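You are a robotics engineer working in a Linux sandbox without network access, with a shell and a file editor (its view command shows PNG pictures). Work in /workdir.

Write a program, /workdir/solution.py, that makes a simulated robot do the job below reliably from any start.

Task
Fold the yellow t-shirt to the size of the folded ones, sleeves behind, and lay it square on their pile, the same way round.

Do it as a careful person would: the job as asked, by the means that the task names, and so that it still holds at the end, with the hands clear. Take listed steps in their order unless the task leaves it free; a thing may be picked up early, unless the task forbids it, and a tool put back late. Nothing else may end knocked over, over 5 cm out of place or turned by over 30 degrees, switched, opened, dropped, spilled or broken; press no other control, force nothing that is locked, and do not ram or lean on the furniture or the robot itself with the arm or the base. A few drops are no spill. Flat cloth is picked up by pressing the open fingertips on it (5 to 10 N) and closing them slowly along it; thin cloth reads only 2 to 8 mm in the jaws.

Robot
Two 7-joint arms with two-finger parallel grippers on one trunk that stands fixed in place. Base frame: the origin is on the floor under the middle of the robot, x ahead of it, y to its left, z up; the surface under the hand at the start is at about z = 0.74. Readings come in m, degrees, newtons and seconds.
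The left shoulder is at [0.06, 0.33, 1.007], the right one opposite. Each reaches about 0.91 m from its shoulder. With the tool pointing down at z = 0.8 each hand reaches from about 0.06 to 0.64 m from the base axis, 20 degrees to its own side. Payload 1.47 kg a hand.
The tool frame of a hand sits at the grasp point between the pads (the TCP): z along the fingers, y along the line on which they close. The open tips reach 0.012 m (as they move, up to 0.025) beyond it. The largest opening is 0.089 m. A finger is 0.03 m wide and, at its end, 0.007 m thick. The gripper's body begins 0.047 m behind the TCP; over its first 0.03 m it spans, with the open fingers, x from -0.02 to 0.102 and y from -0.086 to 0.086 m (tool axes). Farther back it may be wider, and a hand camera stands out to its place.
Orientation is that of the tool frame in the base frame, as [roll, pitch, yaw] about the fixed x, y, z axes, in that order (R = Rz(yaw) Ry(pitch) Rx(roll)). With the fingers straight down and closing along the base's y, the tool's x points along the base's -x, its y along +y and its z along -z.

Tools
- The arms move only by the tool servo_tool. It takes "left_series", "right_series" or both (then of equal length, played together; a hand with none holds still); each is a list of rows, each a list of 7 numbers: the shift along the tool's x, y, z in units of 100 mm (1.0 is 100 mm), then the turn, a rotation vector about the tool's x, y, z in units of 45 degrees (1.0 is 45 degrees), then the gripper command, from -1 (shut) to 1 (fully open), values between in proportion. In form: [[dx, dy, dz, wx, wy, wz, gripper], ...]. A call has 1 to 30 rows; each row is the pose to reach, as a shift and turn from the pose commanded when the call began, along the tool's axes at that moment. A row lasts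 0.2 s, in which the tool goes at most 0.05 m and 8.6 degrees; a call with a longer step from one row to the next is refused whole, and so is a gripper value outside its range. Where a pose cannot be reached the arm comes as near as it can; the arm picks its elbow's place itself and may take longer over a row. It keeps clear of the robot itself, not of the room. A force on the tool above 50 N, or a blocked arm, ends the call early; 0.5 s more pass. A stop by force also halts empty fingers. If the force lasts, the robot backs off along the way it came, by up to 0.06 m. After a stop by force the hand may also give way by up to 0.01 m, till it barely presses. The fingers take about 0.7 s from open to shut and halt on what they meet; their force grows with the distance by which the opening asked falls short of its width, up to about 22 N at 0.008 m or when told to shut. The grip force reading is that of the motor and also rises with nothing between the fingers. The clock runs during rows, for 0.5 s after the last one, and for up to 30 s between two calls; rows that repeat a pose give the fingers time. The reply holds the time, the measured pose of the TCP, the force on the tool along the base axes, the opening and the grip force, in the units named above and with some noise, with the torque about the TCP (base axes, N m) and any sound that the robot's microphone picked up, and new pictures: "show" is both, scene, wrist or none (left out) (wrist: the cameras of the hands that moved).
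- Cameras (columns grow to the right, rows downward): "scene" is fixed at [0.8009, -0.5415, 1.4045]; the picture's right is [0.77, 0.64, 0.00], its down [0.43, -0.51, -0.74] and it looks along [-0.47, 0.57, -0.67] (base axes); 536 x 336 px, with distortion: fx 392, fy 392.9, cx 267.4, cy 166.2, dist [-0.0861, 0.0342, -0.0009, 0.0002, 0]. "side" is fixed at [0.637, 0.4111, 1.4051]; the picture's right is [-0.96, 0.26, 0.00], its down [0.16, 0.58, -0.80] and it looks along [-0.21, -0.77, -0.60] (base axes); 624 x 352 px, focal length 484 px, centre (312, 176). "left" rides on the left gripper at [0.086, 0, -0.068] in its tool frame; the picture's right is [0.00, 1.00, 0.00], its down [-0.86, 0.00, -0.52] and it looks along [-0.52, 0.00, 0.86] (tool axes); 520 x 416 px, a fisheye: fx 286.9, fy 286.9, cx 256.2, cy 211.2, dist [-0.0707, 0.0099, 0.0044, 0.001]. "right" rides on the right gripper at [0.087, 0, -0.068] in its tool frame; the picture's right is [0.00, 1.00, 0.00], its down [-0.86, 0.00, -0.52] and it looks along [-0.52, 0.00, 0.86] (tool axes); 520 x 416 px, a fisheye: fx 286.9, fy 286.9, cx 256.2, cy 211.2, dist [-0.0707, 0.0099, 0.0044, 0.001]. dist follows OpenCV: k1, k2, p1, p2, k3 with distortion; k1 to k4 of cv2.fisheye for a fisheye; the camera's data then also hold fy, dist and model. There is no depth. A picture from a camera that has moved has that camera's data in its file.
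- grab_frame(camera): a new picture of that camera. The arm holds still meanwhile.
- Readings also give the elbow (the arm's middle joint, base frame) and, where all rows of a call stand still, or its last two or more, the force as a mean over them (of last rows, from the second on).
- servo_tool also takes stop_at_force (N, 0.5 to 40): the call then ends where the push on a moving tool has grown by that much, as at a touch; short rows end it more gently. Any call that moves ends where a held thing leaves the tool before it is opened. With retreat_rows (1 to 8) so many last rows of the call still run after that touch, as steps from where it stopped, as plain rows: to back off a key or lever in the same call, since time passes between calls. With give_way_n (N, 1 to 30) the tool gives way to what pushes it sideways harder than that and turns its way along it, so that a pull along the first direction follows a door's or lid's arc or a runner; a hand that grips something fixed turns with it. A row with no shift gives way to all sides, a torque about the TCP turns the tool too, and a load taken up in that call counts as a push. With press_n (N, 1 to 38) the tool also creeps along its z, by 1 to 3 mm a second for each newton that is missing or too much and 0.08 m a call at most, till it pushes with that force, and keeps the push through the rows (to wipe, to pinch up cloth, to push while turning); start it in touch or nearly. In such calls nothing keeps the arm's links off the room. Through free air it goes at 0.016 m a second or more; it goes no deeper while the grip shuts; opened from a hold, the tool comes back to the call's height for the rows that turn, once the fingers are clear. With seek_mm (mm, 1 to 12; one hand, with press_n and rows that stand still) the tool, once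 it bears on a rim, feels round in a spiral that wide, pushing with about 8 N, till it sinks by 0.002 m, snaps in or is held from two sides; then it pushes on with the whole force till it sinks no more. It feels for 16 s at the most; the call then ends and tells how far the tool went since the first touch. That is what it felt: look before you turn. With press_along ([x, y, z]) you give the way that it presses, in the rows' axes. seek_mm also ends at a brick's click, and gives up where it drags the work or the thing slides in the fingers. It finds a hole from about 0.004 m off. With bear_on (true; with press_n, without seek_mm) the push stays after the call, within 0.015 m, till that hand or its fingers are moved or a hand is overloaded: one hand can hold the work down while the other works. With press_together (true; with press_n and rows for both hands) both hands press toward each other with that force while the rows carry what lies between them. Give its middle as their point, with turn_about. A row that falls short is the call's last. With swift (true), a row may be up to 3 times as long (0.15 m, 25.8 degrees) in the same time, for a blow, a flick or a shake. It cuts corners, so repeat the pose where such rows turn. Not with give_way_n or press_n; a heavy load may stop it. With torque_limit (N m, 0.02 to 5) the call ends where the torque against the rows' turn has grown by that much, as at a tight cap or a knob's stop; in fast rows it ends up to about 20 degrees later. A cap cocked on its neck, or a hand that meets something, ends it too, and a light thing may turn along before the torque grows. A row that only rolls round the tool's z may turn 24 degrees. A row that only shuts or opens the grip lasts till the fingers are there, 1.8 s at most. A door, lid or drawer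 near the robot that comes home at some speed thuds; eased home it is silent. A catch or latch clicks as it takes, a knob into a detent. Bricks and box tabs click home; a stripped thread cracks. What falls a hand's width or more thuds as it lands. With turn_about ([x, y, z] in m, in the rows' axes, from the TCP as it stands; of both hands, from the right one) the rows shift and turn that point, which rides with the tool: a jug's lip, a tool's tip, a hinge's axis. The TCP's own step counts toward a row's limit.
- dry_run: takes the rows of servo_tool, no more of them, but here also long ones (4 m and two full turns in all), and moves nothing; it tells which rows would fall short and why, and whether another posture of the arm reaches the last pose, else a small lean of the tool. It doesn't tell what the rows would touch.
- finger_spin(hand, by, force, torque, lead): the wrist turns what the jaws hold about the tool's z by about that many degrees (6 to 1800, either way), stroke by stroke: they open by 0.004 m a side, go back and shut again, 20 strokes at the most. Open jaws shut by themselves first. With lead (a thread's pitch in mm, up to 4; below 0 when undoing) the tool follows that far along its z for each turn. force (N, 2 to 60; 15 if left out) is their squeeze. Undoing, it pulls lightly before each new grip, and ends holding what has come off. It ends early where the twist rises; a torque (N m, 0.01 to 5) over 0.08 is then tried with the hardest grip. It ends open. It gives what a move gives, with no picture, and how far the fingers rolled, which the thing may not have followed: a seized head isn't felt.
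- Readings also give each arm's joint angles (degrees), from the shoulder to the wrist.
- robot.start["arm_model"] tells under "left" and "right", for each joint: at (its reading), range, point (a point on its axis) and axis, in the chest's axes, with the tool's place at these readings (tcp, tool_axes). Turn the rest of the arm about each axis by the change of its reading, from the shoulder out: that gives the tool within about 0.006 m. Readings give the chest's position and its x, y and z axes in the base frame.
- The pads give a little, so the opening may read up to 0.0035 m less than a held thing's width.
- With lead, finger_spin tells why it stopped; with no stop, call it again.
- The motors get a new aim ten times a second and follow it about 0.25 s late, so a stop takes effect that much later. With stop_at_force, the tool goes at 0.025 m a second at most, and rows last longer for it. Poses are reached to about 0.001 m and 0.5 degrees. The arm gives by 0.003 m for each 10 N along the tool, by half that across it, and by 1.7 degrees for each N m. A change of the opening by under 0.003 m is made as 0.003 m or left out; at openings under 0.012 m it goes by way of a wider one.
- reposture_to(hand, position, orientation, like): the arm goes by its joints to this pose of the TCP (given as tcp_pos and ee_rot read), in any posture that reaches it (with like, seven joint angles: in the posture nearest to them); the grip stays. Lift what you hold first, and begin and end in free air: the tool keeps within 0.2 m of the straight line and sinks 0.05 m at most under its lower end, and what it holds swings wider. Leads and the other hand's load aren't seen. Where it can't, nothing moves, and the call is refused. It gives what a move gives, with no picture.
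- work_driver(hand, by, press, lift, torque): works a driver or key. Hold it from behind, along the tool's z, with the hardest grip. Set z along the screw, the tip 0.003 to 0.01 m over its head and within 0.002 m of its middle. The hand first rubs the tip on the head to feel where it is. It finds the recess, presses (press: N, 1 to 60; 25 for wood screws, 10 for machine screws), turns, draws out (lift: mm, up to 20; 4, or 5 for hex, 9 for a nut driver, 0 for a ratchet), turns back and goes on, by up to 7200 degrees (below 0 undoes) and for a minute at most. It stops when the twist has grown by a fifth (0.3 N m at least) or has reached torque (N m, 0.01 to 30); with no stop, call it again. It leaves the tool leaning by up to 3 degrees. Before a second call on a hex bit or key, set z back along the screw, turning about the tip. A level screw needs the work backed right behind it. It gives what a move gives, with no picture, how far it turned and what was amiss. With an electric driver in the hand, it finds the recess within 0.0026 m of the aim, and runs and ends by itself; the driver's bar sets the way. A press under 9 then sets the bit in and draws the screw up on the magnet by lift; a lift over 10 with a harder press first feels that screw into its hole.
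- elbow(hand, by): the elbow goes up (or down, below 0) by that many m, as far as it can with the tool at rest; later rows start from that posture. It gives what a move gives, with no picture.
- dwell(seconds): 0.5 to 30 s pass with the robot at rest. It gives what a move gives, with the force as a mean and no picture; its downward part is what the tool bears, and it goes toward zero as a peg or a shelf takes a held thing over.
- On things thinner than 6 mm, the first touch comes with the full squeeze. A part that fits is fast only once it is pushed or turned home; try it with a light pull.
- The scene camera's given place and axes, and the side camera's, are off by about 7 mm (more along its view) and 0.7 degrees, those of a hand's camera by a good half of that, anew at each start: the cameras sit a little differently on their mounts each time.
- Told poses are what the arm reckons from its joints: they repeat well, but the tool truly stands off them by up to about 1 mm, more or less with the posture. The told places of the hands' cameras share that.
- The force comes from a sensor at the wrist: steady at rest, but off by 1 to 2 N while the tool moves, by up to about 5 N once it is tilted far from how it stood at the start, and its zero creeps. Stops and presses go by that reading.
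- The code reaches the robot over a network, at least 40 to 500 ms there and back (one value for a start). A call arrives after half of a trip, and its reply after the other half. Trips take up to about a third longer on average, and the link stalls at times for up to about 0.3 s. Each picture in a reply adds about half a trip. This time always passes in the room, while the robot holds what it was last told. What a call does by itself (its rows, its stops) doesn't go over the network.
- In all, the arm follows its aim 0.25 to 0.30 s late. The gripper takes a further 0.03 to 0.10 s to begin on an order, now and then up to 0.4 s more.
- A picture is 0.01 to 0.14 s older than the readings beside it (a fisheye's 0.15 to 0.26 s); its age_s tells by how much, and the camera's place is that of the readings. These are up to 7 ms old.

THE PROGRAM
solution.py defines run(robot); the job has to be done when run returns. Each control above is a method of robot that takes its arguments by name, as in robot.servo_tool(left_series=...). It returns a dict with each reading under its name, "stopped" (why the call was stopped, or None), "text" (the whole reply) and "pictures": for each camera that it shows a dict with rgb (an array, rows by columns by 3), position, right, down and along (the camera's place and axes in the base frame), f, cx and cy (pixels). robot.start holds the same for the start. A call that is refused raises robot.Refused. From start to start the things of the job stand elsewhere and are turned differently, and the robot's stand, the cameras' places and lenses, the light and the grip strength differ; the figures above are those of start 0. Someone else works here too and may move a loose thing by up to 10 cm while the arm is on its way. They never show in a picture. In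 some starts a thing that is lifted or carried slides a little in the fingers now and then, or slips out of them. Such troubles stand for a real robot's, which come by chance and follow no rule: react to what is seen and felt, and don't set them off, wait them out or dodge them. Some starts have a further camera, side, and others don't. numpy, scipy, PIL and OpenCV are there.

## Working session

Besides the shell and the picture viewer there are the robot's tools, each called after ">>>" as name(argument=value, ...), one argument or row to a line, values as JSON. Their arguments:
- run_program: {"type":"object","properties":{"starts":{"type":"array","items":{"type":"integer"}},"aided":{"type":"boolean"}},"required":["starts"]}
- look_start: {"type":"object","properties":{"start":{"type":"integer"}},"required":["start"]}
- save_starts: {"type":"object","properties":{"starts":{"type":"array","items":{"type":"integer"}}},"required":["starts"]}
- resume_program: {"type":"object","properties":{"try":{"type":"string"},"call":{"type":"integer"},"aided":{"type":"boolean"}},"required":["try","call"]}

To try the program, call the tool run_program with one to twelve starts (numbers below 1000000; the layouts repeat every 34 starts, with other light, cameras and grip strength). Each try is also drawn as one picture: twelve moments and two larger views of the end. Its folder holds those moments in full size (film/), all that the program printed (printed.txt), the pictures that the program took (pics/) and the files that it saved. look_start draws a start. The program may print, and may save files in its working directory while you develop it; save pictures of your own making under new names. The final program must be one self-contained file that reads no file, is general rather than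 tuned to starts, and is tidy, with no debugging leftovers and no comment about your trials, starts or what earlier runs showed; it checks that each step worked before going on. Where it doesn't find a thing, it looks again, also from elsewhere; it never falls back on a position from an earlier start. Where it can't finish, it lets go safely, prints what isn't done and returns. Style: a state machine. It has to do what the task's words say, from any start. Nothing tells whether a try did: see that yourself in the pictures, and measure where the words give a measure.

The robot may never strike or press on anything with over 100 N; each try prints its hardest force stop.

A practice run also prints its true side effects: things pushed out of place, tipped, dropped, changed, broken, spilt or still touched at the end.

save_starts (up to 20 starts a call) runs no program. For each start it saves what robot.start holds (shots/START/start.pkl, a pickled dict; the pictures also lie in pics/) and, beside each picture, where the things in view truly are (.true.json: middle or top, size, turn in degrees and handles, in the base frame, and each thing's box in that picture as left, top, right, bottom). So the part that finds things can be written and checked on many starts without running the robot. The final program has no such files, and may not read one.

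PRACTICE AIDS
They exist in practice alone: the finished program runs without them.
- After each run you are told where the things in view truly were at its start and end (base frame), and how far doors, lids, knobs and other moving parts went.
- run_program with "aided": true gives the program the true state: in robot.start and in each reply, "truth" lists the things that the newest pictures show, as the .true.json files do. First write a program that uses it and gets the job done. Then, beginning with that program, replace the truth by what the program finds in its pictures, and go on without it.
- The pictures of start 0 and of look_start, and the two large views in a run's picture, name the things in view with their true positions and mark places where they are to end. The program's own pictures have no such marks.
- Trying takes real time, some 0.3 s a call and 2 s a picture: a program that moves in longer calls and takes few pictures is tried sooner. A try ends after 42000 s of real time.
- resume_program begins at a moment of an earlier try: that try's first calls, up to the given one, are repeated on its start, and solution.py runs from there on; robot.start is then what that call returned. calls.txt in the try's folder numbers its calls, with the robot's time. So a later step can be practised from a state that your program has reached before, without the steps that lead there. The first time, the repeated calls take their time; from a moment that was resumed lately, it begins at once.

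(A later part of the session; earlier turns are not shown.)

```bash
cd /workdir; ls; wc -l *.py tools/*.py
```

```text
__pycache__
core.py
dev.py
exp.py
lib.py
pics
runs
shots
solution.py
start0
tools
v
  215 core.py
   29 dev.py
   99 exp.py
   82 lib.py
   77 solution.py
   23 tools/geo.py
   58 tools/mock.py
   15 tools/sheet.py
  598 total
```

```bash
cd /workdir; cat core.py dev.py exp.py
```

```text
import numpy as np
import cv2
from scipy.spatial.transform import Rotation

HANDS = ("left", "right")
SHOULDER = {"left": np.array([0.06, 0.33, 1.007]), "right": np.array([0.06, -0.33, 1.007])}
WRIST_BACK, WRIST_SIDE, ARM_LENGTH = 0.247, 0.076, 0.649
OPEN = 0.089
DOWN = np.diag([-1.0, 1.0, -1.0])
CAMERA_AT = np.array([0.086, 0.0, -0.068])
CAMERA_TILT = 31.2


def unit(v):
    v = np.asarray(v, float)
    return v / (np.linalg.norm(v) + 1e-12)


def heading(v):
    return float(np.degrees(np.arctan2(v[1], v[0])))


def direction(deg):
    return np.array([np.cos(np.radians(deg)), np.sin(np.radians(deg))])


def normal(v):
    return np.array([-v[1], v[0]])


def wrap(deg):
    return (deg + 180.0) % 360.0 - 180.0


def at(xy, z):
    return np.array([xy[0], xy[1], z], float)


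def tip_length(width):
    """How far the fingertips reach beyond the TCP at this opening."""
    return np.sqrt(0.055 ** 2 - (width / 2 - 0.009) ** 2) - 0.030


class Pose:
    """A hand's place, its yaw (the heading of the side without the camera), the lean of
    its fingers from the vertical (a level vector, in degrees) and its opening."""

    def __init__(self, p, yaw, lean=(0.0, 0.0), width=OPEN):
        self.p, self.yaw = np.array(p, float), float(yaw)
        self.lean, self.width = np.array(lean, float), float(width)

    @property
    def R(self):
        tilt = Rotation.from_rotvec([self.lean[1], -self.lean[0], 0.0], degrees=True)
        return (tilt * Rotation.from_euler("z", self.yaw, degrees=True)).as_matrix() @ DOWN

    def but(self, **changes):
        return Pose(**{"p": self.p, "yaw": self.yaw, "lean": self.lean, "width": self.width, **changes})

    def moved(self, shift):
        return self.but(p=self.p + shift)

    def towards(self, other, f):
        return Pose(self.p + f * (other.p - self.p), self.yaw + f * (other.yaw - self.yaw),
                    self.lean + f * (other.lean - self.lean), other.width)

    @staticmethod
    def read(reply, hand, near_yaw, width):
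        R = Rotation.from_euler("xyz", reply[hand + "_ee_rot"], degrees=True).as_matrix()
        lean = unit(R[:2, 2]) * np.degrees(np.arccos(np.clip(-R[2, 2], -1, 1)))
        upright = Pose((0, 0, 0), 0, lean).R @ DOWN
        yaw = heading(-(upright.T @ R)[:2, 0])
        return Pose(reply[hand + "_tcp_pos"], near_yaw + wrap(yaw - near_yaw), lean, width)


def azimuth(hand, p):
    return heading(np.asarray(p)[:2] - SHOULDER[hand][:2])


def middle_yaw(hand, p):
    """The yaw at which the last joint is in the middle of its range."""
    return azimuth(hand, p) + (180.0 if hand == "left" else -180.0)


def own_yaw(hand, p, yaw):
    middle = middle_yaw(hand, p)
    return middle + wrap(yaw - middle)


def stretch(hand, p, lean):
    """The distance from the shoulder to the wrist."""
    angle = np.radians(np.hypot(*lean))
    axis = at(unit(lean) * np.sin(angle), -np.cos(angle))
    v = p - WRIST_BACK * axis - SHOULDER[hand]
    along = v @ axis
    return float(np.hypot(along, np.linalg.norm(v - along * axis) - WRIST_SIDE))


def lean_to_reach(hand, p, way=None, most=75, spare=0.025):
    """The least lean (along `way`, else away from the shoulder) that brings p into reach."""
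    out = direction(azimuth(hand, p))
    way = out if way is None else way * np.sign(way @ out)
    for angle in range(0, most + 1, 3):
        if stretch(hand, p, way * angle) < ARM_LENGTH - spare:
            return way * angle
    return None


def reaching(hand, p, yaw, width):
    lean = lean_to_reach(hand, p)
    return Pose(p, yaw, direction(azimuth(hand, p)) * 75 if lean is None else lean, width)


def camera_pose(hand, eye, yaw, tilt):
    """The pose that puts the hand's camera at `eye`, looking `tilt` degrees towards `yaw`."""
    pose = Pose(eye, own_yaw(hand, eye, yaw), direction(yaw) * (tilt - CAMERA_TILT))
    return pose.moved(-pose.R @ CAMERA_AT)


def fingers_at(tip, yaw, lean, width, finger=0):
    """The pose with the lowest point of the fingertips at the height of `tip`, and over it
    the middle between them, or the pad of the finger on the tool's +y or -y side."""
    pose = Pose((0, 0, 0), yaw, lean, width)
    R, reach = pose.R, tip_length(width)
    p = tip - R @ np.array([0.0, finger * width / 2, reach])
    p[2] = tip[2] - R[2, 2] * reach + 0.013 * abs(R[2, 0]) + (width / 2 + 0.006) * abs(R[2, 1])
    return pose.but(p=p)


class Arms:
    """Moves the hands through poses given in the base frame."""

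    def __init__(self, robot):
        self.robot, self.reply = robot, dict(robot.start)
        self.pose = {}
        for hand in HANDS:
            width = self.reply[hand + "_grip_width"]
            width = 0.0 if width < 0.02 else width
            self.pose[hand] = Pose.read(self.reply, hand, 0.0, width)

    def force(self, hand):
        return np.array(self.reply[hand + "_contact_force"])

    def width(self, hand):
        return self.reply[hand + "_grip_width"]

    def rows(self, hand, poses):
        p0, R0 = self.pose[hand].p, self.pose[hand].R
        return [[*map(float, R0.T @ (q.p - p0) * 10),
                 *map(float, Rotation.from_matrix(R0.T @ q.R).as_rotvec(degrees=True) / 45),
                 float(np.clip(2 * q.width / OPEN - 1, -1, 1))] for q in poses]

    def fill(self, ways, step, turn):
        """Cuts the hands' ways, played together, into rows of at most that step and turn."""
        count = max(len(way) for way in ways.values())
        ways = {h: [self.pose[h]] + way + way[-1:] * (count - len(way)) for h, way in ways.items()}
        steps = np.broadcast_to(step, count)
        paths = {h: [] for h in ways}
        for i in range(count):
            n = 1
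            for way in ways.values():
                a, b = way[i], way[i + 1]
                angle = np.hypot(b.yaw - a.yaw, np.linalg.norm(b.lean - a.lean))
                n = max(n, int(np.ceil(max(np.linalg.norm(b.p - a.p) / steps[i], angle / turn))))
            for h, way in ways.items():
                paths[h] += [way[i].towards(way[i + 1], (k + 1) / n) for k in range(n)]
        return paths

    def blocked(self, ways):
        """Why the hands could not follow these ways; None if they can."""
        paths = self.fill(ways, 0.4, 100.0)
        text = self.robot.dry_run(**{h + "_series": self.rows(h, path[:30]) for h, path in paths.items()})["text"]
        return text if "fall short" in text else None

    def move(self, ways, step=0.045, turn=8.0, hold=0, **options):
        """Plays the ways; true if the hands arrived."""
        ways = {h: list(way) if isinstance(way, (list, tuple)) else [way] for h, way in ways.items()}
        paths = {h: path + path[-1:] * hold for h, path in self.fill(ways, step, turn).items()}
        while True:
            part = {h: path[:self.call_length(paths)] for h, path in paths.items()}
            reply = self.robot.servo_tool(**{h + "_series": self.rows(h, path) for h, path in part.items()}, **options)
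            self.reply.update(reply)
            arrived = all([self.note(h, path) for h, path in part.items()]) and not reply["stopped"]
            paths = {h: path[len(part[h]):] for h, path in paths.items()}
            if not arrived or not any(paths.values()):
                return arrived

    def call_length(self, paths):
        """So many rows go into one call: 30 at most, and less than half a turn."""
        for k in range(1, 30):
            if any(k >= len(path) or abs(path[k].yaw - self.pose[h].yaw) > 160 for h, path in paths.items()):
                return k
        return 30

    def note(self, hand, path):
        """Keeps track of the commanded pose; under load it is not the measured one."""
        aim = path[-1]
        here = np.array(self.reply[hand + "_tcp_pos"])
        nearest = min(path[::-1], key=lambda q: np.linalg.norm(q.p - here))
        read = Pose.read(self.reply, hand, nearest.yaw, aim.width)
        arrived = np.linalg.norm(read.p - aim.p) < 0.012 and abs(read.yaw - aim.yaw) < 6
        pressing = arrived and not self.reply["stopped"] and self.force(hand)[2] > 2.5
        self.pose[hand] = aim if pressing else read
        return arrived

    def reposture(self, hand, pose):
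        """Goes to the pose by the joints, ending with the elbow up and the wrist untwisted."""
        turn = 1.0 if hand == "right" else -1.0
        like = [turn * azimuth(hand, pose.p), -20.0, 0.0, 115.0, 0.0, 85.0, 0.0]
        rpy = Rotation.from_matrix(pose.R).as_euler("xyz", degrees=True)
        self.reply.update(self.robot.reposture_to(hand=hand, position=pose.p.tolist(), orientation=rpy.tolist(), like=like))
        self.pose[hand] = Pose.read(self.reply, hand, pose.yaw, self.pose[hand].width)

    def picture(self, camera):
        return self.robot.grab_frame(camera=camera)["pictures"][camera]
"development helpers: logging wrapper and truth access"
import time,os,json,builtins,numpy as np
def print(*a,**k):
    with open("log.txt","a") as o: builtins.print(*a,file=o)
class Logged:
    def __init__(s,robot):
        s.r=robot;s.start=robot.start;s.Refused=robot.Refused;s.t0=time.time();s.n=0;s.truth={};s.eat(robot.start)
    def eat(s,r):
        for t in r.get('truth') or []: s.truth[t['name']]=t
    @property
    def shirt(s): return s.truth['yellow t-shirt']
    def __getattr__(s,name):
        def call(**k):
            s.n+=1;r=getattr(s.r,name)(**k);s.eat(r)
            if name=='dry_run':
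                if 'every row' not in r['text']: print(f'#{s.n} dry:',r['text'][:330],flush=True)
            elif name=='grab_frame': print(f'#{s.n} pic',k['camera'],flush=True)
            else:
                extra=[l for l in r['text'].split('\n') if not l.startswith(('clock','left_','right_','chest','left joints','right joints','truth'))]
                f=lambda v,d=3:'('+','.join(f'{x:.{d}f}' for x in v)+')'
                print(f"#{s.n} [{r['clock']:.1f}|{time.time()-s.t0:.0f}]",*[f"{h[0]}{f(r[h+'_tcp_pos'])} w{r[h+'_grip_width']*1000:.1f} F{f(r[h+'_contact_force'],1)}" for h in('left','right') if h+'_series' in k or name!='servo_tool'],*[e[:200] for e in extra],flush=True)
            if r.get('truth') and r.get('pictures'):
                for t in r['truth']:
                    if t['name'].startswith('yellow'):
                        with open('truth.jsonl','a') as o:o.write(json.dumps({'call':s.n,'clock':r.get('clock'),'cams':list(r['pictures']),**t})+'\n')
            return r
        return call
def start_number():
    return int(os.environ.get('MOCK_START') or os.getcwd().split('start')[-1].split('_')[0])
import sys;sys.path.insert(0,'/workdir')
from core import *
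from dev import *
import itertools
TABLE=0.74
def grip_pose(h,xy,yaw,w,z=TABLE,depth=0.0,lean=None):
    if lean is None: lean=lean_to_reach(h,at(xy,z+0.1),direction(yaw),42,0.015)
    if lean is None: return None
    q=Pose(at(xy,z-depth),yaw,lean,w)
    return q.moved(-q.R[:,2]*tip_length(w)+[0,0,0.013*np.sin(np.radians(np.hypot(*lean)))])
def pinch(A,spots,w=0.05,mode='pos',z=TABLE,show=None):
    kw={'show':show} if show else {}
    g={h:grip_pose(h,xy,yaw,w,z,-0.0005) for h,(xy,yaw) in spots.items()}
    if not A.move({h:[q.moved([0,0,0.10])] for h,q in g.items()},0.12,20,swift=True): print('APPROACH FAILED')
    A.move({h:[q.moved([0,0,0.10]),q.moved([0,0,0.012]),q] for h,q in g.items()},[0.045,0.045,0.007],**kw)
    if mode=='press':
        A.move({h:[A.pose[h].but(width=v) for v in (0,)] for h in g},press_n=6)
    else:
        A.move({h:grip_pose(h,xy,yaw,0,z,-0.001,g[h].lean) for h,(xy,yaw) in spots.items()})
def park(h): 
    p=np.array([0.33,0.36 if h=='left' else -0.40,1.12]);return p
def look(A,c,hand='right',dist=0.5):
    o='left' if hand=='right' else 'right'
    eye=at([min(c[0]+0.0,0.62),c[1]],TABLE+dist)
    q=camera_pose(hand,eye,180,12)
    A.move({hand:q,o:Pose(park(o),middle_yaw(o,park(o)))},0.12,20,swift=True)
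    return A.picture(hand)
def spread(A,R,spots,end,way,relax=0.01,speed=0.04,mode='pos',travel=0.43,H=0.44,w=0.05):
    "spots: two (xy,inward heading); end: where the held line's middle ends; way: lay direction heading"
    u=direction(way);opts=[]
    for order in (0,1):
        sp=dict(zip(HANDS,spots[::-1] if order else spots))
        n=normal(u);n=n*np.sign(n@(sp['left'][0]-sp['right'][0]))
        side={'left':n,'right':-n}
        for flips in itertools.product((0,180),repeat=2):
            y0={};y1={};cost=0
            for h,f in zip(HANDS,flips):
                xy,inw=sp[h];y0[h]=own_yaw(h,xy,inw+f);y1[h]=y0[h]+wrap(heading(-side[h])-inw)
                g=grip_pose(h,xy,y0[h],0.05)
                if g is None: cost+=1e3;continue
                L=np.hypot(*g.lean);cost+=L/20
                if L>20 and g.lean@direction(y0[h])>0: cost+=1e3
                for p,y in ((xy,y0[h]),(end+side[h]*0.2,y1[h]),(end-u*travel+side[h]*0.2,y1[h])): cost+=max(0,abs(y-middle_yaw(h,p))-140)/8
            cost+=5*max(0,-n[1])+3*max(0,sp['right'][0][1]-sp['left'][0][1])
            opts.append((cost,sp,side,y0,y1))
    opts.sort(key=lambda o:o[0])
    d0=np.linalg.norm(spots[0][0]-spots[1][0]);top=end-u*travel
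    hold=lambda h,c,d,z:reaching(h,at(c+side[h]*d/2,z),y1[h],0)
    for cost,sp,side,y0,y1 in opts[:5]:
        if cost>500: continue
        g={h:grip_pose(h,sp[h][0],y0[h],0.05) for h in HANDS}
        if not A.blocked({h:[g[h].moved([0,0,.1]),g[h],reaching(h,g[h].p+[0,0,.1],y0[h],0),hold(h,top,d0,TABLE+H),hold(h,top,0.45,TABLE+H),hold(h,(top+end)/2,0.45,TABLE+H/2),hold(h,end,0.45,TABLE+0.04)] for h in HANDS}):break
    else:
        print('NO PLAN');return False
    print('plan',round(cost,1),{h:(sp[h][0].round(3).tolist(),round(y0[h]),round(y1[h])) for h in HANDS})
    pinch(A,{h:(sp[h][0],y0[h]) for h in HANDS},w,mode=mode)
    d=max(0.2,d0-0.02)
    A.move({h:[reaching(h,A.pose[h].p+[0,0,.1],y0[h],0),hold(h,top,d,TABLE+H)] for h in HANDS})
    A.move({h:A.pose[h].but(p=hold(h,top,0.54,TABLE+H).p,lean=hold(h,top,0.54,TABLE+H).lean) for h in HANDS},0.02,stop_at_force=2.0,show='both')
    d=np.linalg.norm(A.pose['left'].p-A.pose['right'].p);print('taut',round(d,3));d-=relax
    A.move({h:[hold(h,top+(end-u*0.02-top)*f,d,TABLE+H+(0.045-H)*f) for f in (0,0.33,0.66,1)]+[hold(h,end,d,TABLE+0.04)] for h in HANDS},speed,show='scene')
    A.move({h:[A.pose[h].but(width=0.04),A.pose[h].but(width=0.04).moved(at(side[h]*0.02,0.02)),reaching(h,A.pose[h].p+at(side[h]*0.02,0.12),y1[h],0.04)] for h in HANDS})
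    return True

def home(A):
    for h in HANDS:
        try: A.reposture(h,Pose(park(h),middle_yaw(h,park(h))))
        except A.robot.Refused as e: print('REFUSED',e)
        print(h,A.reply.get(h+'_joint angles'))
def edge_pinch(A,spots,w=0.03,tilt=0,keep=True,z=TABLE,depth=0.0,slide=0.0):
    "spots {hand:(edge xy, inward unit, yaw, extra lean)}; inner finger lands w-0.008 inside the edge"
    way={};shut={}
    for h,(xy,inw,yaw,extra) in spots.items():
        base=lean_to_reach(h,at(xy,z+0.06),direction(yaw),42,0.015)
        lean=(np.zeros(2) if base is None else base)+inw*tilt+extra
        f=np.sign(Pose((0,0,0),yaw).R[:2,1]@inw)
        if tilt>20:
            tip=at(xy-inw*0.008,z-depth);q=fingers_at(tip,yaw,lean,w,-f);tip=tip+at(inw*slide,0)
            shut[h]=[fingers_at(tip,yaw,lean,w,-f)]+[fingers_at(tip,yaw,lean,v,-f) for v in (w*.75,w*.5,w*.25,0)]
        else:
            tip=at(xy+inw*(w-0.008),z-depth);q=fingers_at(tip,yaw,lean,w,f)
            shut[h]=[fingers_at(tip,yaw,lean,v,f) for v in (w*.66,w*.33,0)] if keep else [fingers_at(tip-at(inw*w/2,0),yaw,lean,0)]
        way[h]=q
    others={o:Pose(park(o),middle_yaw(o,park(o))) for o in HANDS if o not in spots and np.linalg.norm(A.pose[o].p-park(o))>0.05}
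    if not A.move({**{h:q.moved([0,0,0.10]) for h,q in way.items()},**others},0.12,20,swift=True):print('APPROACH FAILED')
    A.move({h:[q.moved([0,0,0.012]),q] for h,q in way.items()},[0.045,0.007],show='wrist')
    A.move(shut,0.012,show='wrist')
def tip_of(q): return q.p+q.R[:,2]*tip_length(q.width)
def arc(A,goals,height=0.75,end_lean=30,zend=0.016,n=6,speed=0.03):
    "goals {hand: xy}: carry the pinch over in an arc, let go"
    ways={};rel={}
    for h,g in goals.items():
        q=A.pose[h];t=tip_of(q);m=unit(g-t[:2]);r=np.linalg.norm(g-t[:2])/2;W=[]
        for k in range(1,n+1):
            a=np.pi*k/n;f=(1-np.cos(a))/2
            W.append(fingers_at(at(t[:2]+m*2*r*f,TABLE+zend*k/n+height*r*np.sin(a)**0.8*(k<n)),q.yaw,q.lean-m*end_lean*f,0))
        ways[h]=W;e=W[-1].but(width=0.025).moved([0,0,0.004])
        rel[h]=[e,e.moved(at(m*0.015,0.006)),e.moved(at(m*0.04,0.04)),e.moved(at(m*0.04,0.10))]
    A.move(ways,speed,show='wrist');A.move(rel)
```

```bash
cd /workdir; cat solution.py; cat tools/mock.py
```

```text
import sys;sys.path.insert(0,'/workdir')
from exp import *
#start: edge, yc, hem-lay (w,relax,speed), side (order, w, keep, end lean), last fold, carry (w,tilt,slide)
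V={1:(.22,-.15,(.05,.01,.04),('sh',.03,1,30),'hem',(.05,5,0)),
   3:(.22,-.07,(.035,.01,.04),('hs',.03,1,30),'hem',(.05,45,.035)),
   8:(.22,-.22,(.035,.02,.03),('sh',.03,0,30),'top',(.05,5,0)),
  11:(.22,0.,(.035,.00,.045),('sh',.025,1,0),'hem',(.035,5,0)),
  14:(.22,-.07,(.035,.01,.025),('hs',.03,0,0),'hem','two'),
  17:(.22,-.01,(.05,.01,.04),('sh',.04,1,45),'top',(.05,45,.035)),
  20:(.22,-.12,(.035,.01,.04),('sh',.03,1,15),'hem',(.075,8,0)),
  22:(.22,-.12,(.035,.03,.04),('hs',.04,1,30),'top',(.035,5,0)),
  31:(.22,-.22,(.035,.01,.04),('sh',.03,1,30),'hem',(.06,35,.04)),
  23:(.27,-.08,(.03,.01,.04),('hs',.025,0,30),'top','two'),
  13:(.32,-.07,(.035,.01,.04),('sh',.03,0,15),'hem',(.04,50,.03)),
  27:(.37,-.2,(.035,.01,.04),('sh',.03,1,30),'hem',(.05,5,0))}
def run(robot):
    n=start_number();edge,yc,hem,side,last,carry=V[n];print(V[n])
    R=Logged(robot);A=Arms(R);home(A)
    sh=R.shirt;c=np.array(sh['centre'][:2]);a=heading(np.array(sh['neck'][:2])-c)-85
    def T(q):
        d=np.array(q)-[0.471,-0.211];return c+direction(a)*d[0]+normal(direction(a))*d[1]
    A.move({'left':camera_pose('left',np.array([.5,.28,1.29]),180,8),'right':camera_pose('right',np.array([.5,-.28,1.29]),180,8)},0.12,20,swift=True,hold=2,show='wrist')
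    mid=np.array([edge+0.25,yc]);end=np.array([edge+0.05,yc])
    if not spread(A,R,[(T([0.549,-0.299]),135+a),(T([0.449,-0.101]),-75+a)],end+[.03,0],180,0.01):return
    look(A,mid)
    def corners():
        sh=R.shirt;print(sh['own_corners'],sh['neck'],sh['lies_open']);return np.array(sh['own_corners'])[:,:2]
    o=corners();cc=np.array(R.shirt['centre'][:2]);e=unit(o[1]-o[0]);up=normal(e)*np.sign(normal(e)@(cc-o[0]))
    spots=[(q+unit(s*e+up)*0.012,heading(s*e+up)) for q,s in((o[0],1),(o[1],-1))]
    if not spread(A,R,spots,end,180,hem[1],hem[2],w=hem[0],travel=0.45):return
    look(A,mid);look(A,mid,'left',0.38)
    o=corners()
    if R.shirt['lies_open']<0.75 and not os.environ.get('MOCK_START'): return
    if os.environ.get('MOCK_START'): R.shirt.update(own_corners=[[end[0],yc+.15,0],[end[0],yc-.15,0],[end[0]+.27,yc-.23,0],[end[0]+.27,yc+.23,0]],neck=[end[0]+.39,yc,0]);keep=dict(R.shirt);R.eat=lambda r:None;o=corners()
    O=(o[0]+o[1])/2;nk=np.array(R.shirt['neck'][:2]);u=unit(nk-O);v=normal(u);L=np.linalg.norm(nk-O)+0.02;print('frame',O,u,L)
    for s,h in((1,'left'),(-1,'right')):
        for kind in side[0]:
            o=corners();pts=o[:2] if kind=='h' else o[2:];q=pts[np.argmax((pts-O)@v*s)]
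            q=q+v*s*0.003+u*0.012 if kind=='h' else q+v*s*0.004-u*0.025
            edge_pinch(A,{h:(q,-v*s,own_yaw(h,q,heading(-u)),np.zeros(2))},side[1],0,side[2])
            lat=(q-O)@v*s;grip=side[1]*0.3
            arc(A,{h:q-v*s*(2*(lat-0.093)-grip+0.004)},end_lean=side[3])
            look(A,mid,h,0.4)
    if last=='hem':
        E=O;m=u;dist=2*(L-0.225);F=O+u*(L-0.225);fin=u
        sp={h:(E+v*s*0.078,m,own_yaw(h,E,heading(-v*s)),-v*s*10) for s,h in((1,'left'),(-1,'right'))}
    else:
        E=O+u*(L-0.014);m=-u;dist=2*(0.225-0.014);F=O+u*(L-0.225);fin=-u
        sp={h:(E+v*s*0.078,m,own_yaw(h,E,heading(-v*s)),-v*s*10) for s,h in((1,'left'),(-1,'right'))}
    edge_pinch(A,sp,0.04,4,True,depth=-0.001)
    arc(A,{h:sp[h][0]+m*(dist-0.008) for h in HANDS},zend=0.025,n=8,speed=0.04)
    look(A,F+fin*0.11,'left',0.35);corners()
    pile=R.truth['folded teal t-shirt'];pu=direction(pile['yaw']+90);pc=np.array(pile['centre'][:2]);top=0.802
    F=F-fin*0.004;flip=last=='hem'
    if carry=='two':
        sp={h:(F+v*s*0.078,fin,own_yaw(h,F,heading(-v*s)),-v*s*10) for s,h in((1,'left'),(-1,'right'))}
        edge_pinch(A,sp,0.045,5,True,depth=-0.001)
        G=F if not flip else F
        # lay it over on the table again, toward the side away from the robot
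        q={h:A.pose[h] for h in HANDS}
        A.move({h:[q[h].moved(at(fin*.05,.12)),q[h].moved(at(fin*.1,.29))] for h in HANDS},show='both')
        a0=F+fin*0.0 if flip else F+fin*0.23;d=u
        A.move({h:[q[h].but(p=at(q[h].p[:2]-F+a0,q[h].p[2]+.25)),q[h].but(p=at(q[h].p[:2]-F+a0+d*.225,q[h].p[2]+.025),lean=q[h].lean*[0,1]-d*25)] for h in HANDS},0.03,show='scene')
        A.move({h:[A.pose[h].but(width=.03),A.pose[h].but(width=.03).moved(at(d*.03,.02)),A.pose[h].but(width=.03).moved(at(d*.04,.1))] for h in HANDS})
        look(A,a0+d*.11,'left',0.35);corners();return
    h='left';yaw=own_yaw(h,F,90+heading(u));edge_pinch(A,{h:(F,fin,yaw,np.zeros(2))},carry[0],carry[1],True,depth=-0.001,slide=carry[2])
    q=A.pose[h];t=tip_of(q)
    inner=wrap(heading(fin)-yaw)
    y1=own_yaw(h,pc,heading(-pu if flip else pu)-inner)
    A.move({h:[reaching(h,at(t[:2]+fin*.04,TABLE+.13),yaw,0),reaching(h,at(t[:2]+fin*.1,TABLE+.36),yaw,0)],'right':camera_pose('right',at(t[:2]+[0.05,-0.28],0.98),90,70)},0.035,hold=2,show='both')
    E=pc-pu*0.1145;B=E+pu*0.205
    A.move({h:reaching(h,at(B,top+.27),y1,0),'right':camera_pose('right',at([min(pc[0],.5),min(pc[1]-.3,0)],1.02),80,60)},0.035,hold=2,show='both')
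    W=[reaching(h,at(B,top+.245),y1,0)]+[fingers_at(at(B+(E+pu*.012-B)*f,top+.215-.20*f),y1,pu*(20+20*f),0) for f in(.33,.66)]
    A.move({h:W},0.025,show='both');A.picture('right')
    e=fingers_at(at(E+pu*.012,top+.008),y1,pu*40,0);A.move({h:e},0.025);A.picture('right')
    e=e.but(width=.04).moved([0,0,.008]);A.move({h:[e,e.moved(at(-pu*.03,.004)),e.moved(at(-pu*.06,.04)),e.moved(at(-pu*.06,.12))]});A.picture('right')
    A.move({h:camera_pose(h,at(pc,top+.3),180,5),'right':Pose(park('right'),middle_yaw('right',park('right')))},0.12,20,swift=True,hold=2,show='both');corners()
"kinematic mock: checks row limits, reach and wrist range; no cloth"
import sys,os,pickle,json,numpy as np,runpy
sys.path.insert(0,'/workdir')
from scipy.spatial.transform import Rotation as Rot
import core
class Refused(Exception):pass
class Mock:
    Refused=Refused
    def __init__(s,n):
        s.start=pickle.load(open(f'/workdir/shots/{n%34}/start.pkl','rb'));T={}
        for c in s.start['pictures']:
            for t in json.load(open(f'/workdir/shots/{n%34}/pics/000_{c}.true.json'))['things']:T[t['name']]=t
        s.start['truth']=list(T.values());s.t=0
        s.p={h:np.array(s.start[h+'_tcp_pos']) for h in core.HANDS};s.R={h:Rot.from_euler('xyz',s.start[h+'_ee_rot'],degrees=True).as_matrix() for h in core.HANDS}
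        s.w={h:0.0888 for h in core.HANDS};s.yaw={h:0. for h in core.HANDS}
    def rd(s,h,p,R,yaw): return core.Pose.read({h+'_tcp_pos':p,h+'_ee_rot':Rot.from_matrix(R).as_euler('xyz',degrees=True)},h,yaw,0)
    def run(s,k,dry):
        ser={h:k[h+'_series'] for h in core.HANDS if k.get(h+'_series')}
        n=len(next(iter(ser.values())));assert all(len(v)==n for v in ser.values())
        if not 1<=n<=30: raise Refused('rows')
        m=3 if k.get('swift') else 1
        P={h:[(s.p[h],s.R[h])]+[(s.p[h]+s.R[h]@np.array(r[:3])/10,s.R[h]@Rot.from_rotvec(np.array(r[3:6])*45,degrees=True).as_matrix()) for r in v] for h,v in ser.items()}
        for h,v in P.items():
            for a,b in zip(v,v[1:]):
                if not dry and(np.linalg.norm(a[0]-b[0])>0.05*m or np.degrees(Rot.from_matrix(a[1].T@b[1]).magnitude())>8.6*m): raise Refused('step')
        yaw=dict(s.yaw);cur=dict(s.p)
        for i in range(1,n+1):
            for h in P:
                q=s.rd(h,*P[h][i],yaw[h]);yaw[h]=q.yaw;cur[h]=q.p
                if core.stretch(h,q.p,q.lean)>0.649: return f'{h} hand would fall short: row {i} stretched {q.p}'
                if abs(q.yaw-core.middle_yaw(h,q.p))>215: return f'{h} hand would fall short: row {i} joint 7'
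            if not dry:
                for h in P: s.p[h],s.R[h]=P[h][i];s.yaw[h]=yaw[h];s.w[h]=max(0.004,(ser[h][i-1][6]+1)*0.0444)
                s.t+=0.2;s.tick()
                if k.get('stop_at_force') and s.touch(k): return 'stopped: the force on the tool changed'
    def tick(s):pass
    def touch(s,k): return len([h for h in core.HANDS if k.get(h+'_series')])==2 and np.linalg.norm(s.p['left']-s.p['right'])>0.42
    def pic(s,c): return s.start['pictures'][c]
    def force(s,h): return [0,0,float(np.clip((0.741+core.tip_length(s.w[h])-s.p[h][2])*3000,0,60))]
    def reply(s,text='',stopped=None,cams=()):
        r={'text':text,'stopped':stopped,'clock':s.t,'pictures':{c:s.pic(c) for c in cams},'truth':s.truth()}
        for h in core.HANDS: r.update({h+'_tcp_pos':list(s.p[h].round(4)),h+'_ee_rot':list(Rot.from_matrix(s.R[h]).as_euler('xyz',degrees=True).round(1)),h+'_grip_width':s.w[h],h+'_contact_force':s.force(h),h+'_grasp_force':0})
        return r
    def truth(s): return s.start['truth']
    def dry_run(s,**k): return {'text':s.run(k,True) or 'every row is in reach','stopped':None}
    def servo_tool(s,**k):
        t=s.run(k,False);s.t+=0.7
        return s.reply(t or '',t if t and t.startswith('stopped') else None,[h for h in core.HANDS if k.get(h+'_series')] if k.get('show') in('wrist','both') else [])
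    def grab_frame(s,camera): return s.reply(cams=[camera])
    def reposture_to(s,hand,position,orientation,like=None):
        s.p[hand]=np.array(position);s.R[hand]=Rot.from_euler('xyz',orientation,degrees=True).as_matrix();s.t+=3
        s.yaw[hand]=s.rd(hand,s.p[hand],s.R[hand],core.middle_yaw(hand,position)).yaw;return s.reply()
    def dwell(s,seconds): s.t+=seconds;return s.reply()
if __name__=='__main__':
    os.makedirs('/tmp/mock',exist_ok=True);os.chdir('/tmp/mock');open('log.txt','w')
    for n in sys.argv[1:]:
        os.environ['MOCK_START']=n;open('log.txt','a').write(f'=== start {n}\n')
        runpy.run_path('/workdir/solution.py')['run'](Mock(int(n)))
```

View /workdir/start0/pics/000_side.png

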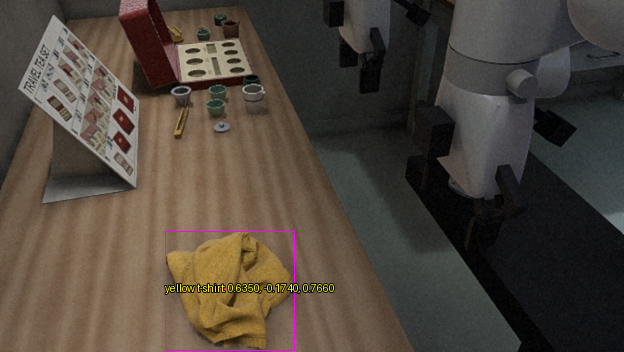

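```bash
cd /workdir; ls runs v | head -80; cat tools/geo.py tools/sheet.py; python3 tools/mock.py 1 3 8 11 14 17 20 22 31 23 13 27; grep -n -E "===|fall short|NO PLAN|FAILED" /tmp/mock/log.txt | cut -c1-220
```

```text
runs:
003_start1
004_start1
004_start10
004_start8
005_start0
005_start1
005_start10
005_start14
005_start15
005_start17
005_start20
005_start21
005_start22
005_start24
005_start3
005_start8

v:
a.png
b.png
import numpy as np,cv2,json,pickle
def project(p,P):
    P=np.asarray(P,float); d=P-np.asarray(p['position'])
    x=d@np.asarray(p['right']);y=d@np.asarray(p['down']);z=d@np.asarray(p['along'])
    f=p['f'];fy=p.get('fy',f);m=p.get('model')
    if m=='fisheye':
        r=np.hypot(x,y)+1e-12;t=np.arctan2(r,z);k=p['dist'];t2=t*t
        td=t*(1+t2*(k[0]+t2*(k[1]+t2*(k[2]+t2*k[3]))))
        u=x/r*td;v=y/r*td;ok=t<1.25
    else:
        ok=z>0.02;z=np.where(ok,z,1);u=x/z;v=y/z
        ok&=(u*u+v*v<1.2)
        if m=='radial':
            k=p['dist'];r2=u*u+v*v;g=1+r2*(k[0]+r2*(k[1]+r2*k[4]))
            u,v=u*g+2*k[2]*u*v+k[3]*(r2+2*u*u),v*g+k[2]*(r2+2*v*v)+2*k[3]*u*v
    return np.stack([np.where(ok,f*u+p['cx'],-99),np.where(ok,fy*v+p['cy'],-99)],-1)
def top(p,z=0.74,x0=0.15,x1=0.95,y0=-0.75,y1=0.6,res=0.002):
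    xs=np.arange(x1,x0,-res);ys=np.arange(y1,y0,-res)
    X,Y=np.meshgrid(xs,ys,indexing='ij')
    uv=project(p,np.stack([X,Y,np.full_like(X,z)],-1)).astype(np.float32)
    return cv2.remap(p['rgb'],uv[...,0],uv[...,1],cv2.INTER_CUBIC)
def load(png):
    p=json.load(open(png[:-4]+'.json'));p['rgb']=cv2.imread(png)[...,::-1].copy();return p
import sys,cv2,numpy as np
def sheet(ims,cols,out,scale=1.0,labels=None):
    ims=[cv2.imread(i) if isinstance(i,str) else i for i in ims]
    ims=[i if i is not None else np.zeros((10,10,3),np.uint8) for i in ims]
    ims=[cv2.resize(i,None,fx=scale,fy=scale,interpolation=cv2.INTER_AREA if scale<1 else cv2.INTER_CUBIC) for i in ims]
    h=max(i.shape[0] for i in ims);w=max(i.shape[1] for i in ims)
    rows=(len(ims)+cols-1)//cols
    S=np.zeros((rows*h,cols*w,3),np.uint8)
    for k,i in enumerate(ims):
        if i.ndim==2:i=cv2.cvtColor(i,cv2.COLOR_GRAY2BGR)
        S[k//cols*h:k//cols*h+i.shape[0],k%cols*w:k%cols*w+i.shape[1]]=i
        if labels: cv2.putText(S,str(labels[k]),(k%cols*w+3,k//cols*h+16),0,0.5,(255,255,0),1,cv2.LINE_AA)
    cv2.imwrite(out,S)
if __name__=='__main__':
    sheet(sys.argv[4:],int(sys.argv[2]),sys.argv[1],float(sys.argv[3]),[f.split('/')[-1][:-4] for f in sys.argv[4:]])
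1:=== start 1
40:#29 [50.2|0] l(0.515,-0.116,0.863) w4.0 F(0.0,0.0,0.0) left hand would fall short: row 11 stretched [ 0.51483911 -0.13849654  0.86070635]
41:#30 [50.9|0] l(0.515,-0.116,0.863) w4.0 F(0.0,0.0,0.0) left hand would fall short: row 1 stretched [ 0.51485609 -0.14589501  0.83691284]
71:#57 [88.0|1] l(0.565,-0.068,0.889) w4.0 F(0.0,0.0,0.0) r(0.565,-0.232,0.889) w4.0 F(0.0,0.0,0.0) left hand would fall short: row 12 stretched [ 0.59255837 -0.06780351  0.8790937 ]
72:#58 [88.9|1] l(0.591,-0.068,0.858) w24.9 F(0.0,0.0,0.0) r(0.591,-0.232,0.858) w24.9 F(0.0,0.0,0.0) left hand would fall short: row 2 stretched [ 0.61668606 -0.06795503  0.8264453 ]
90:=== start 3
137:#36 [58.8|0] l(0.515,-0.083,0.846) w4.0 F(0.0,0.0,0.0) left hand would fall short: row 13 stretched [ 0.51476207 -0.10723344  0.83231646]
138:#37 [59.7|0] l(0.515,-0.104,0.815) w24.9 F(0.0,0.0,0.0) left hand would fall short: row 2 stretched [ 0.51493114 -0.12509956  0.78400788]
160:#57 [88.4|0] l(0.611,0.012,0.862) w4.0 F(0.0,0.0,0.0) r(0.611,-0.152,0.862) w4.0 F(0.0,0.0,0.0) left hand would fall short: row 14 stretched [0.62961755 0.01228429 0.8456427 ]
161:#58 [89.1|0] l(0.611,0.012,0.862) w4.0 F(0.0,0.0,0.0) r(0.611,-0.152,0.862) w4.0 F(0.0,0.0,0.0) left hand would fall short: row 1 stretched [0.62684818 0.01219607 0.82882516]
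178:=== start 8
217:#29 [51.0|0] l(0.515,-0.134,0.874) w4.0 F(0.0,0.0,0.0) left hand would fall short: row 10 stretched [ 0.51493197 -0.15779238  0.87143164]
218:#30 [51.7|0] l(0.515,-0.134,0.874) w4.0 F(0.0,0.0,0.0) left hand would fall short: row 1 stretched [ 0.51496193 -0.16950961  0.85173759]
226:#37 [59.9|0] l(0.282,-0.209,0.790) w24.9 F(0.0,0.0,0.0) left hand would fall short: row 3 stretched [ 0.28195884 -0.23412425  0.82398745]
267:=== start 11
337:#57 [89.4|0] l(0.636,0.082,0.819) w4.0 F(0.0,0.0,0.0) r(0.636,-0.082,0.819) w4.0 F(0.0,0.0,0.0) left hand would fall short: row 16 stretched [0.64260646 0.08218531 0.79145269]
338:#58 [90.1|0] l(0.636,0.082,0.819) w4.0 F(0.0,0.0,0.0) r(0.636,-0.082,0.819) w4.0 F(0.0,0.0,0.0) left hand would fall short: row 1 stretched [0.64259823 0.08201761 0.79526975]
355:=== start 14
425:#57 [90.4|0] l(0.611,0.012,0.862) w4.0 F(0.0,0.0,0.0) r(0.611,-0.152,0.862) w4.0 F(0.0,0.0,0.0) left hand would fall short: row 14 stretched [0.62961759 0.01219932 0.84559724]
426:#58 [91.1|0] l(0.611,0.012,0.862) w4.0 F(0.0,0.0,0.0) r(0.611,-0.152,0.862) w4.0 F(0.0,0.0,0.0) left hand would fall short: row 1 stretched [0.62684808 0.01215528 0.82878029]
434:#65 [102.5|1] l(0.650,0.012,0.854) w4.0 F(0.0,0.0,0.0) r(0.649,-0.152,0.854) w4.0 F(0.0,0.0,0.0) left hand would fall short: row 13 stretched [0.67018737 0.01229682 0.83350911]
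435:#66 [103.4|1] l(0.650,0.012,0.854) w29.9 F(0.0,0.0,0.0) r(0.649,-0.152,0.854) w29.9 F(0.0,0.0,0.0) left hand would fall short: row 2 stretched [0.67970111 0.01228756 0.87396877]
439:=== start 17
478:#29 [50.2|0] l(0.515,-0.050,0.827) w4.0 F(0.0,0.0,0.0) left hand would fall short: row 13 stretched [ 0.51494769 -0.05855816  0.80228146]
479:#30 [50.9|0] l(0.515,-0.050,0.827) w4.0 F(0.0,0.0,0.0) left hand would fall short: row 1 stretched [ 0.51494849 -0.05857383  0.80438408]
494:#43 [69.6|0] r(0.515,0.039,0.802) w4.0 F(0.0,0.0,0.0) right hand would fall short: row 14 stretched [0.51503681 0.04715188 0.77738373]
495:#44 [70.3|0] r(0.515,0.039,0.802) w4.0 F(0.0,0.0,0.0) right hand would fall short: row 1 stretched [0.51503865 0.04714035 0.78143333]
528:=== start 20
567:#29 [50.4|0] l(0.515,-0.161,0.807) w4.0 F(0.0,0.0,0.0) left hand would fall short: row 15 stretched [ 0.5149536  -0.16929096  0.78122232]
568:#30 [51.1|0] l(0.515,-0.161,0.807) w4.0 F(0.0,0.0,0.0) left hand would fall short: row 1 stretched [ 0.5149542  -0.16932099  0.78503772]
598:#57 [88.6|0] l(0.593,-0.038,0.879) w4.0 F(0.0,0.0,0.0) r(0.593,-0.202,0.879) w4.0 F(0.0,0.0,0.0) left hand would fall short: row 13 stretched [ 0.61102642 -0.0380232   0.86241008]
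599:#58 [89.3|0] l(0.593,-0.038,0.879) w4.0 F(0.0,0.0,0.0) r(0.593,-0.202,0.879) w4.0 F(0.0,0.0,0.0) left hand would fall short: row 1 stretched [ 0.60918639 -0.03795439  0.85116004]
617:=== start 22
664:#36 [58.8|0] l(0.515,-0.109,0.856) w4.0 F(0.0,0.0,0.0) left hand would fall short: row 11 stretched [ 0.51521335 -0.13198131  0.84284498]
665:#37 [59.5|0] l(0.515,-0.109,0.856) w4.0 F(0.0,0.0,0.0) left hand would fall short: row 1 stretched [ 0.51514557 -0.12988774  0.83210003]
706:=== start 31
745:#29 [50.2|0] l(0.515,-0.142,0.869) w4.0 F(0.0,0.0,0.0) left hand would fall short: row 9 stretched [ 0.51501923 -0.16400877  0.86585441]
746:#30 [50.9|0] l(0.515,-0.142,0.869) w4.0 F(0.0,0.0,0.0) left hand would fall short: row 1 stretched [ 0.51503095 -0.17507878  0.84739327]
754:#37 [59.1|0] l(0.282,-0.209,0.790) w24.9 F(0.0,0.0,0.0) left hand would fall short: row 3 stretched [ 0.28199726 -0.23411701  0.82393808]
776:#57 [87.4|0] l(0.537,-0.138,0.898) w4.0 F(0.0,0.0,0.0) r(0.537,-0.302,0.899) w4.0 F(0.0,0.0,0.0) left hand would fall short: row 11 stretched [ 0.56493569 -0.1380516   0.88860089]
777:#58 [88.1|0] l(0.537,-0.138,0.898) w4.0 F(0.0,0.0,0.0) r(0.537,-0.302,0.899) w4.0 F(0.0,0.0,0.0) left hand would fall short: row 1 stretched [ 0.56355351 -0.1380024   0.87256298]
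795:=== start 23
842:#36 [58.6|0] l(0.565,-0.065,0.867) w4.0 F(0.0,0.0,0.0) left hand would fall short: row 13 stretched [ 0.56517064 -0.08268782  0.85666923]
843:#37 [59.3|0] l(0.565,-0.065,0.867) w4.0 F(0.0,0.0,0.0) left hand would fall short: row 1 stretched [ 0.56510195 -0.08903482  0.83919091]
879:=== start 13
918:#29 [50.8|0] l(0.615,-0.050,0.866) w4.0 F(0.0,0.0,0.0) left hand would fall short: row 13 stretched [ 0.6152065  -0.07549406  0.85122735]
919:#30 [51.5|0] l(0.615,-0.050,0.866) w4.0 F(0.0,0.0,0.0) left hand would fall short: row 1 stretched [ 0.61512853 -0.07322589  0.83893421]
949:#57 [87.2|0] l(0.637,0.012,0.898) w4.0 F(0.0,0.0,0.0) r(0.637,-0.152,0.899) w4.0 F(0.0,0.0,0.0) left hand would fall short: row 11 stretched [0.66483502 0.01225113 0.88868869]
950:#58 [87.9|0] l(0.637,0.012,0.898) w4.0 F(0.0,0.0,0.0) r(0.637,-0.152,0.899) w4.0 F(0.0,0.0,0.0) left hand would fall short: row 1 stretched [0.66349075 0.0122271  0.8726501 ]
968:=== start 27
975:#4 dry: left hand would fall short: row 6 stretched [ 0.88025737 -0.08880424  1.18001979]
976:#5 dry: left hand would fall short: row 6 stretched [ 0.88025737 -0.08880424  1.18001979]
977:#6 dry: left hand would fall short: row 6 stretched [ 0.88025737 -0.08880424  1.18001979]
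978:#7 dry: left hand would fall short: row 6 stretched [ 0.88025737 -0.08880424  1.18001979]
979:#8 dry: left hand would fall short: row 5 stretched [ 0.76685072 -0.27630637  1.0229004 ]
980:NO PLAN
```

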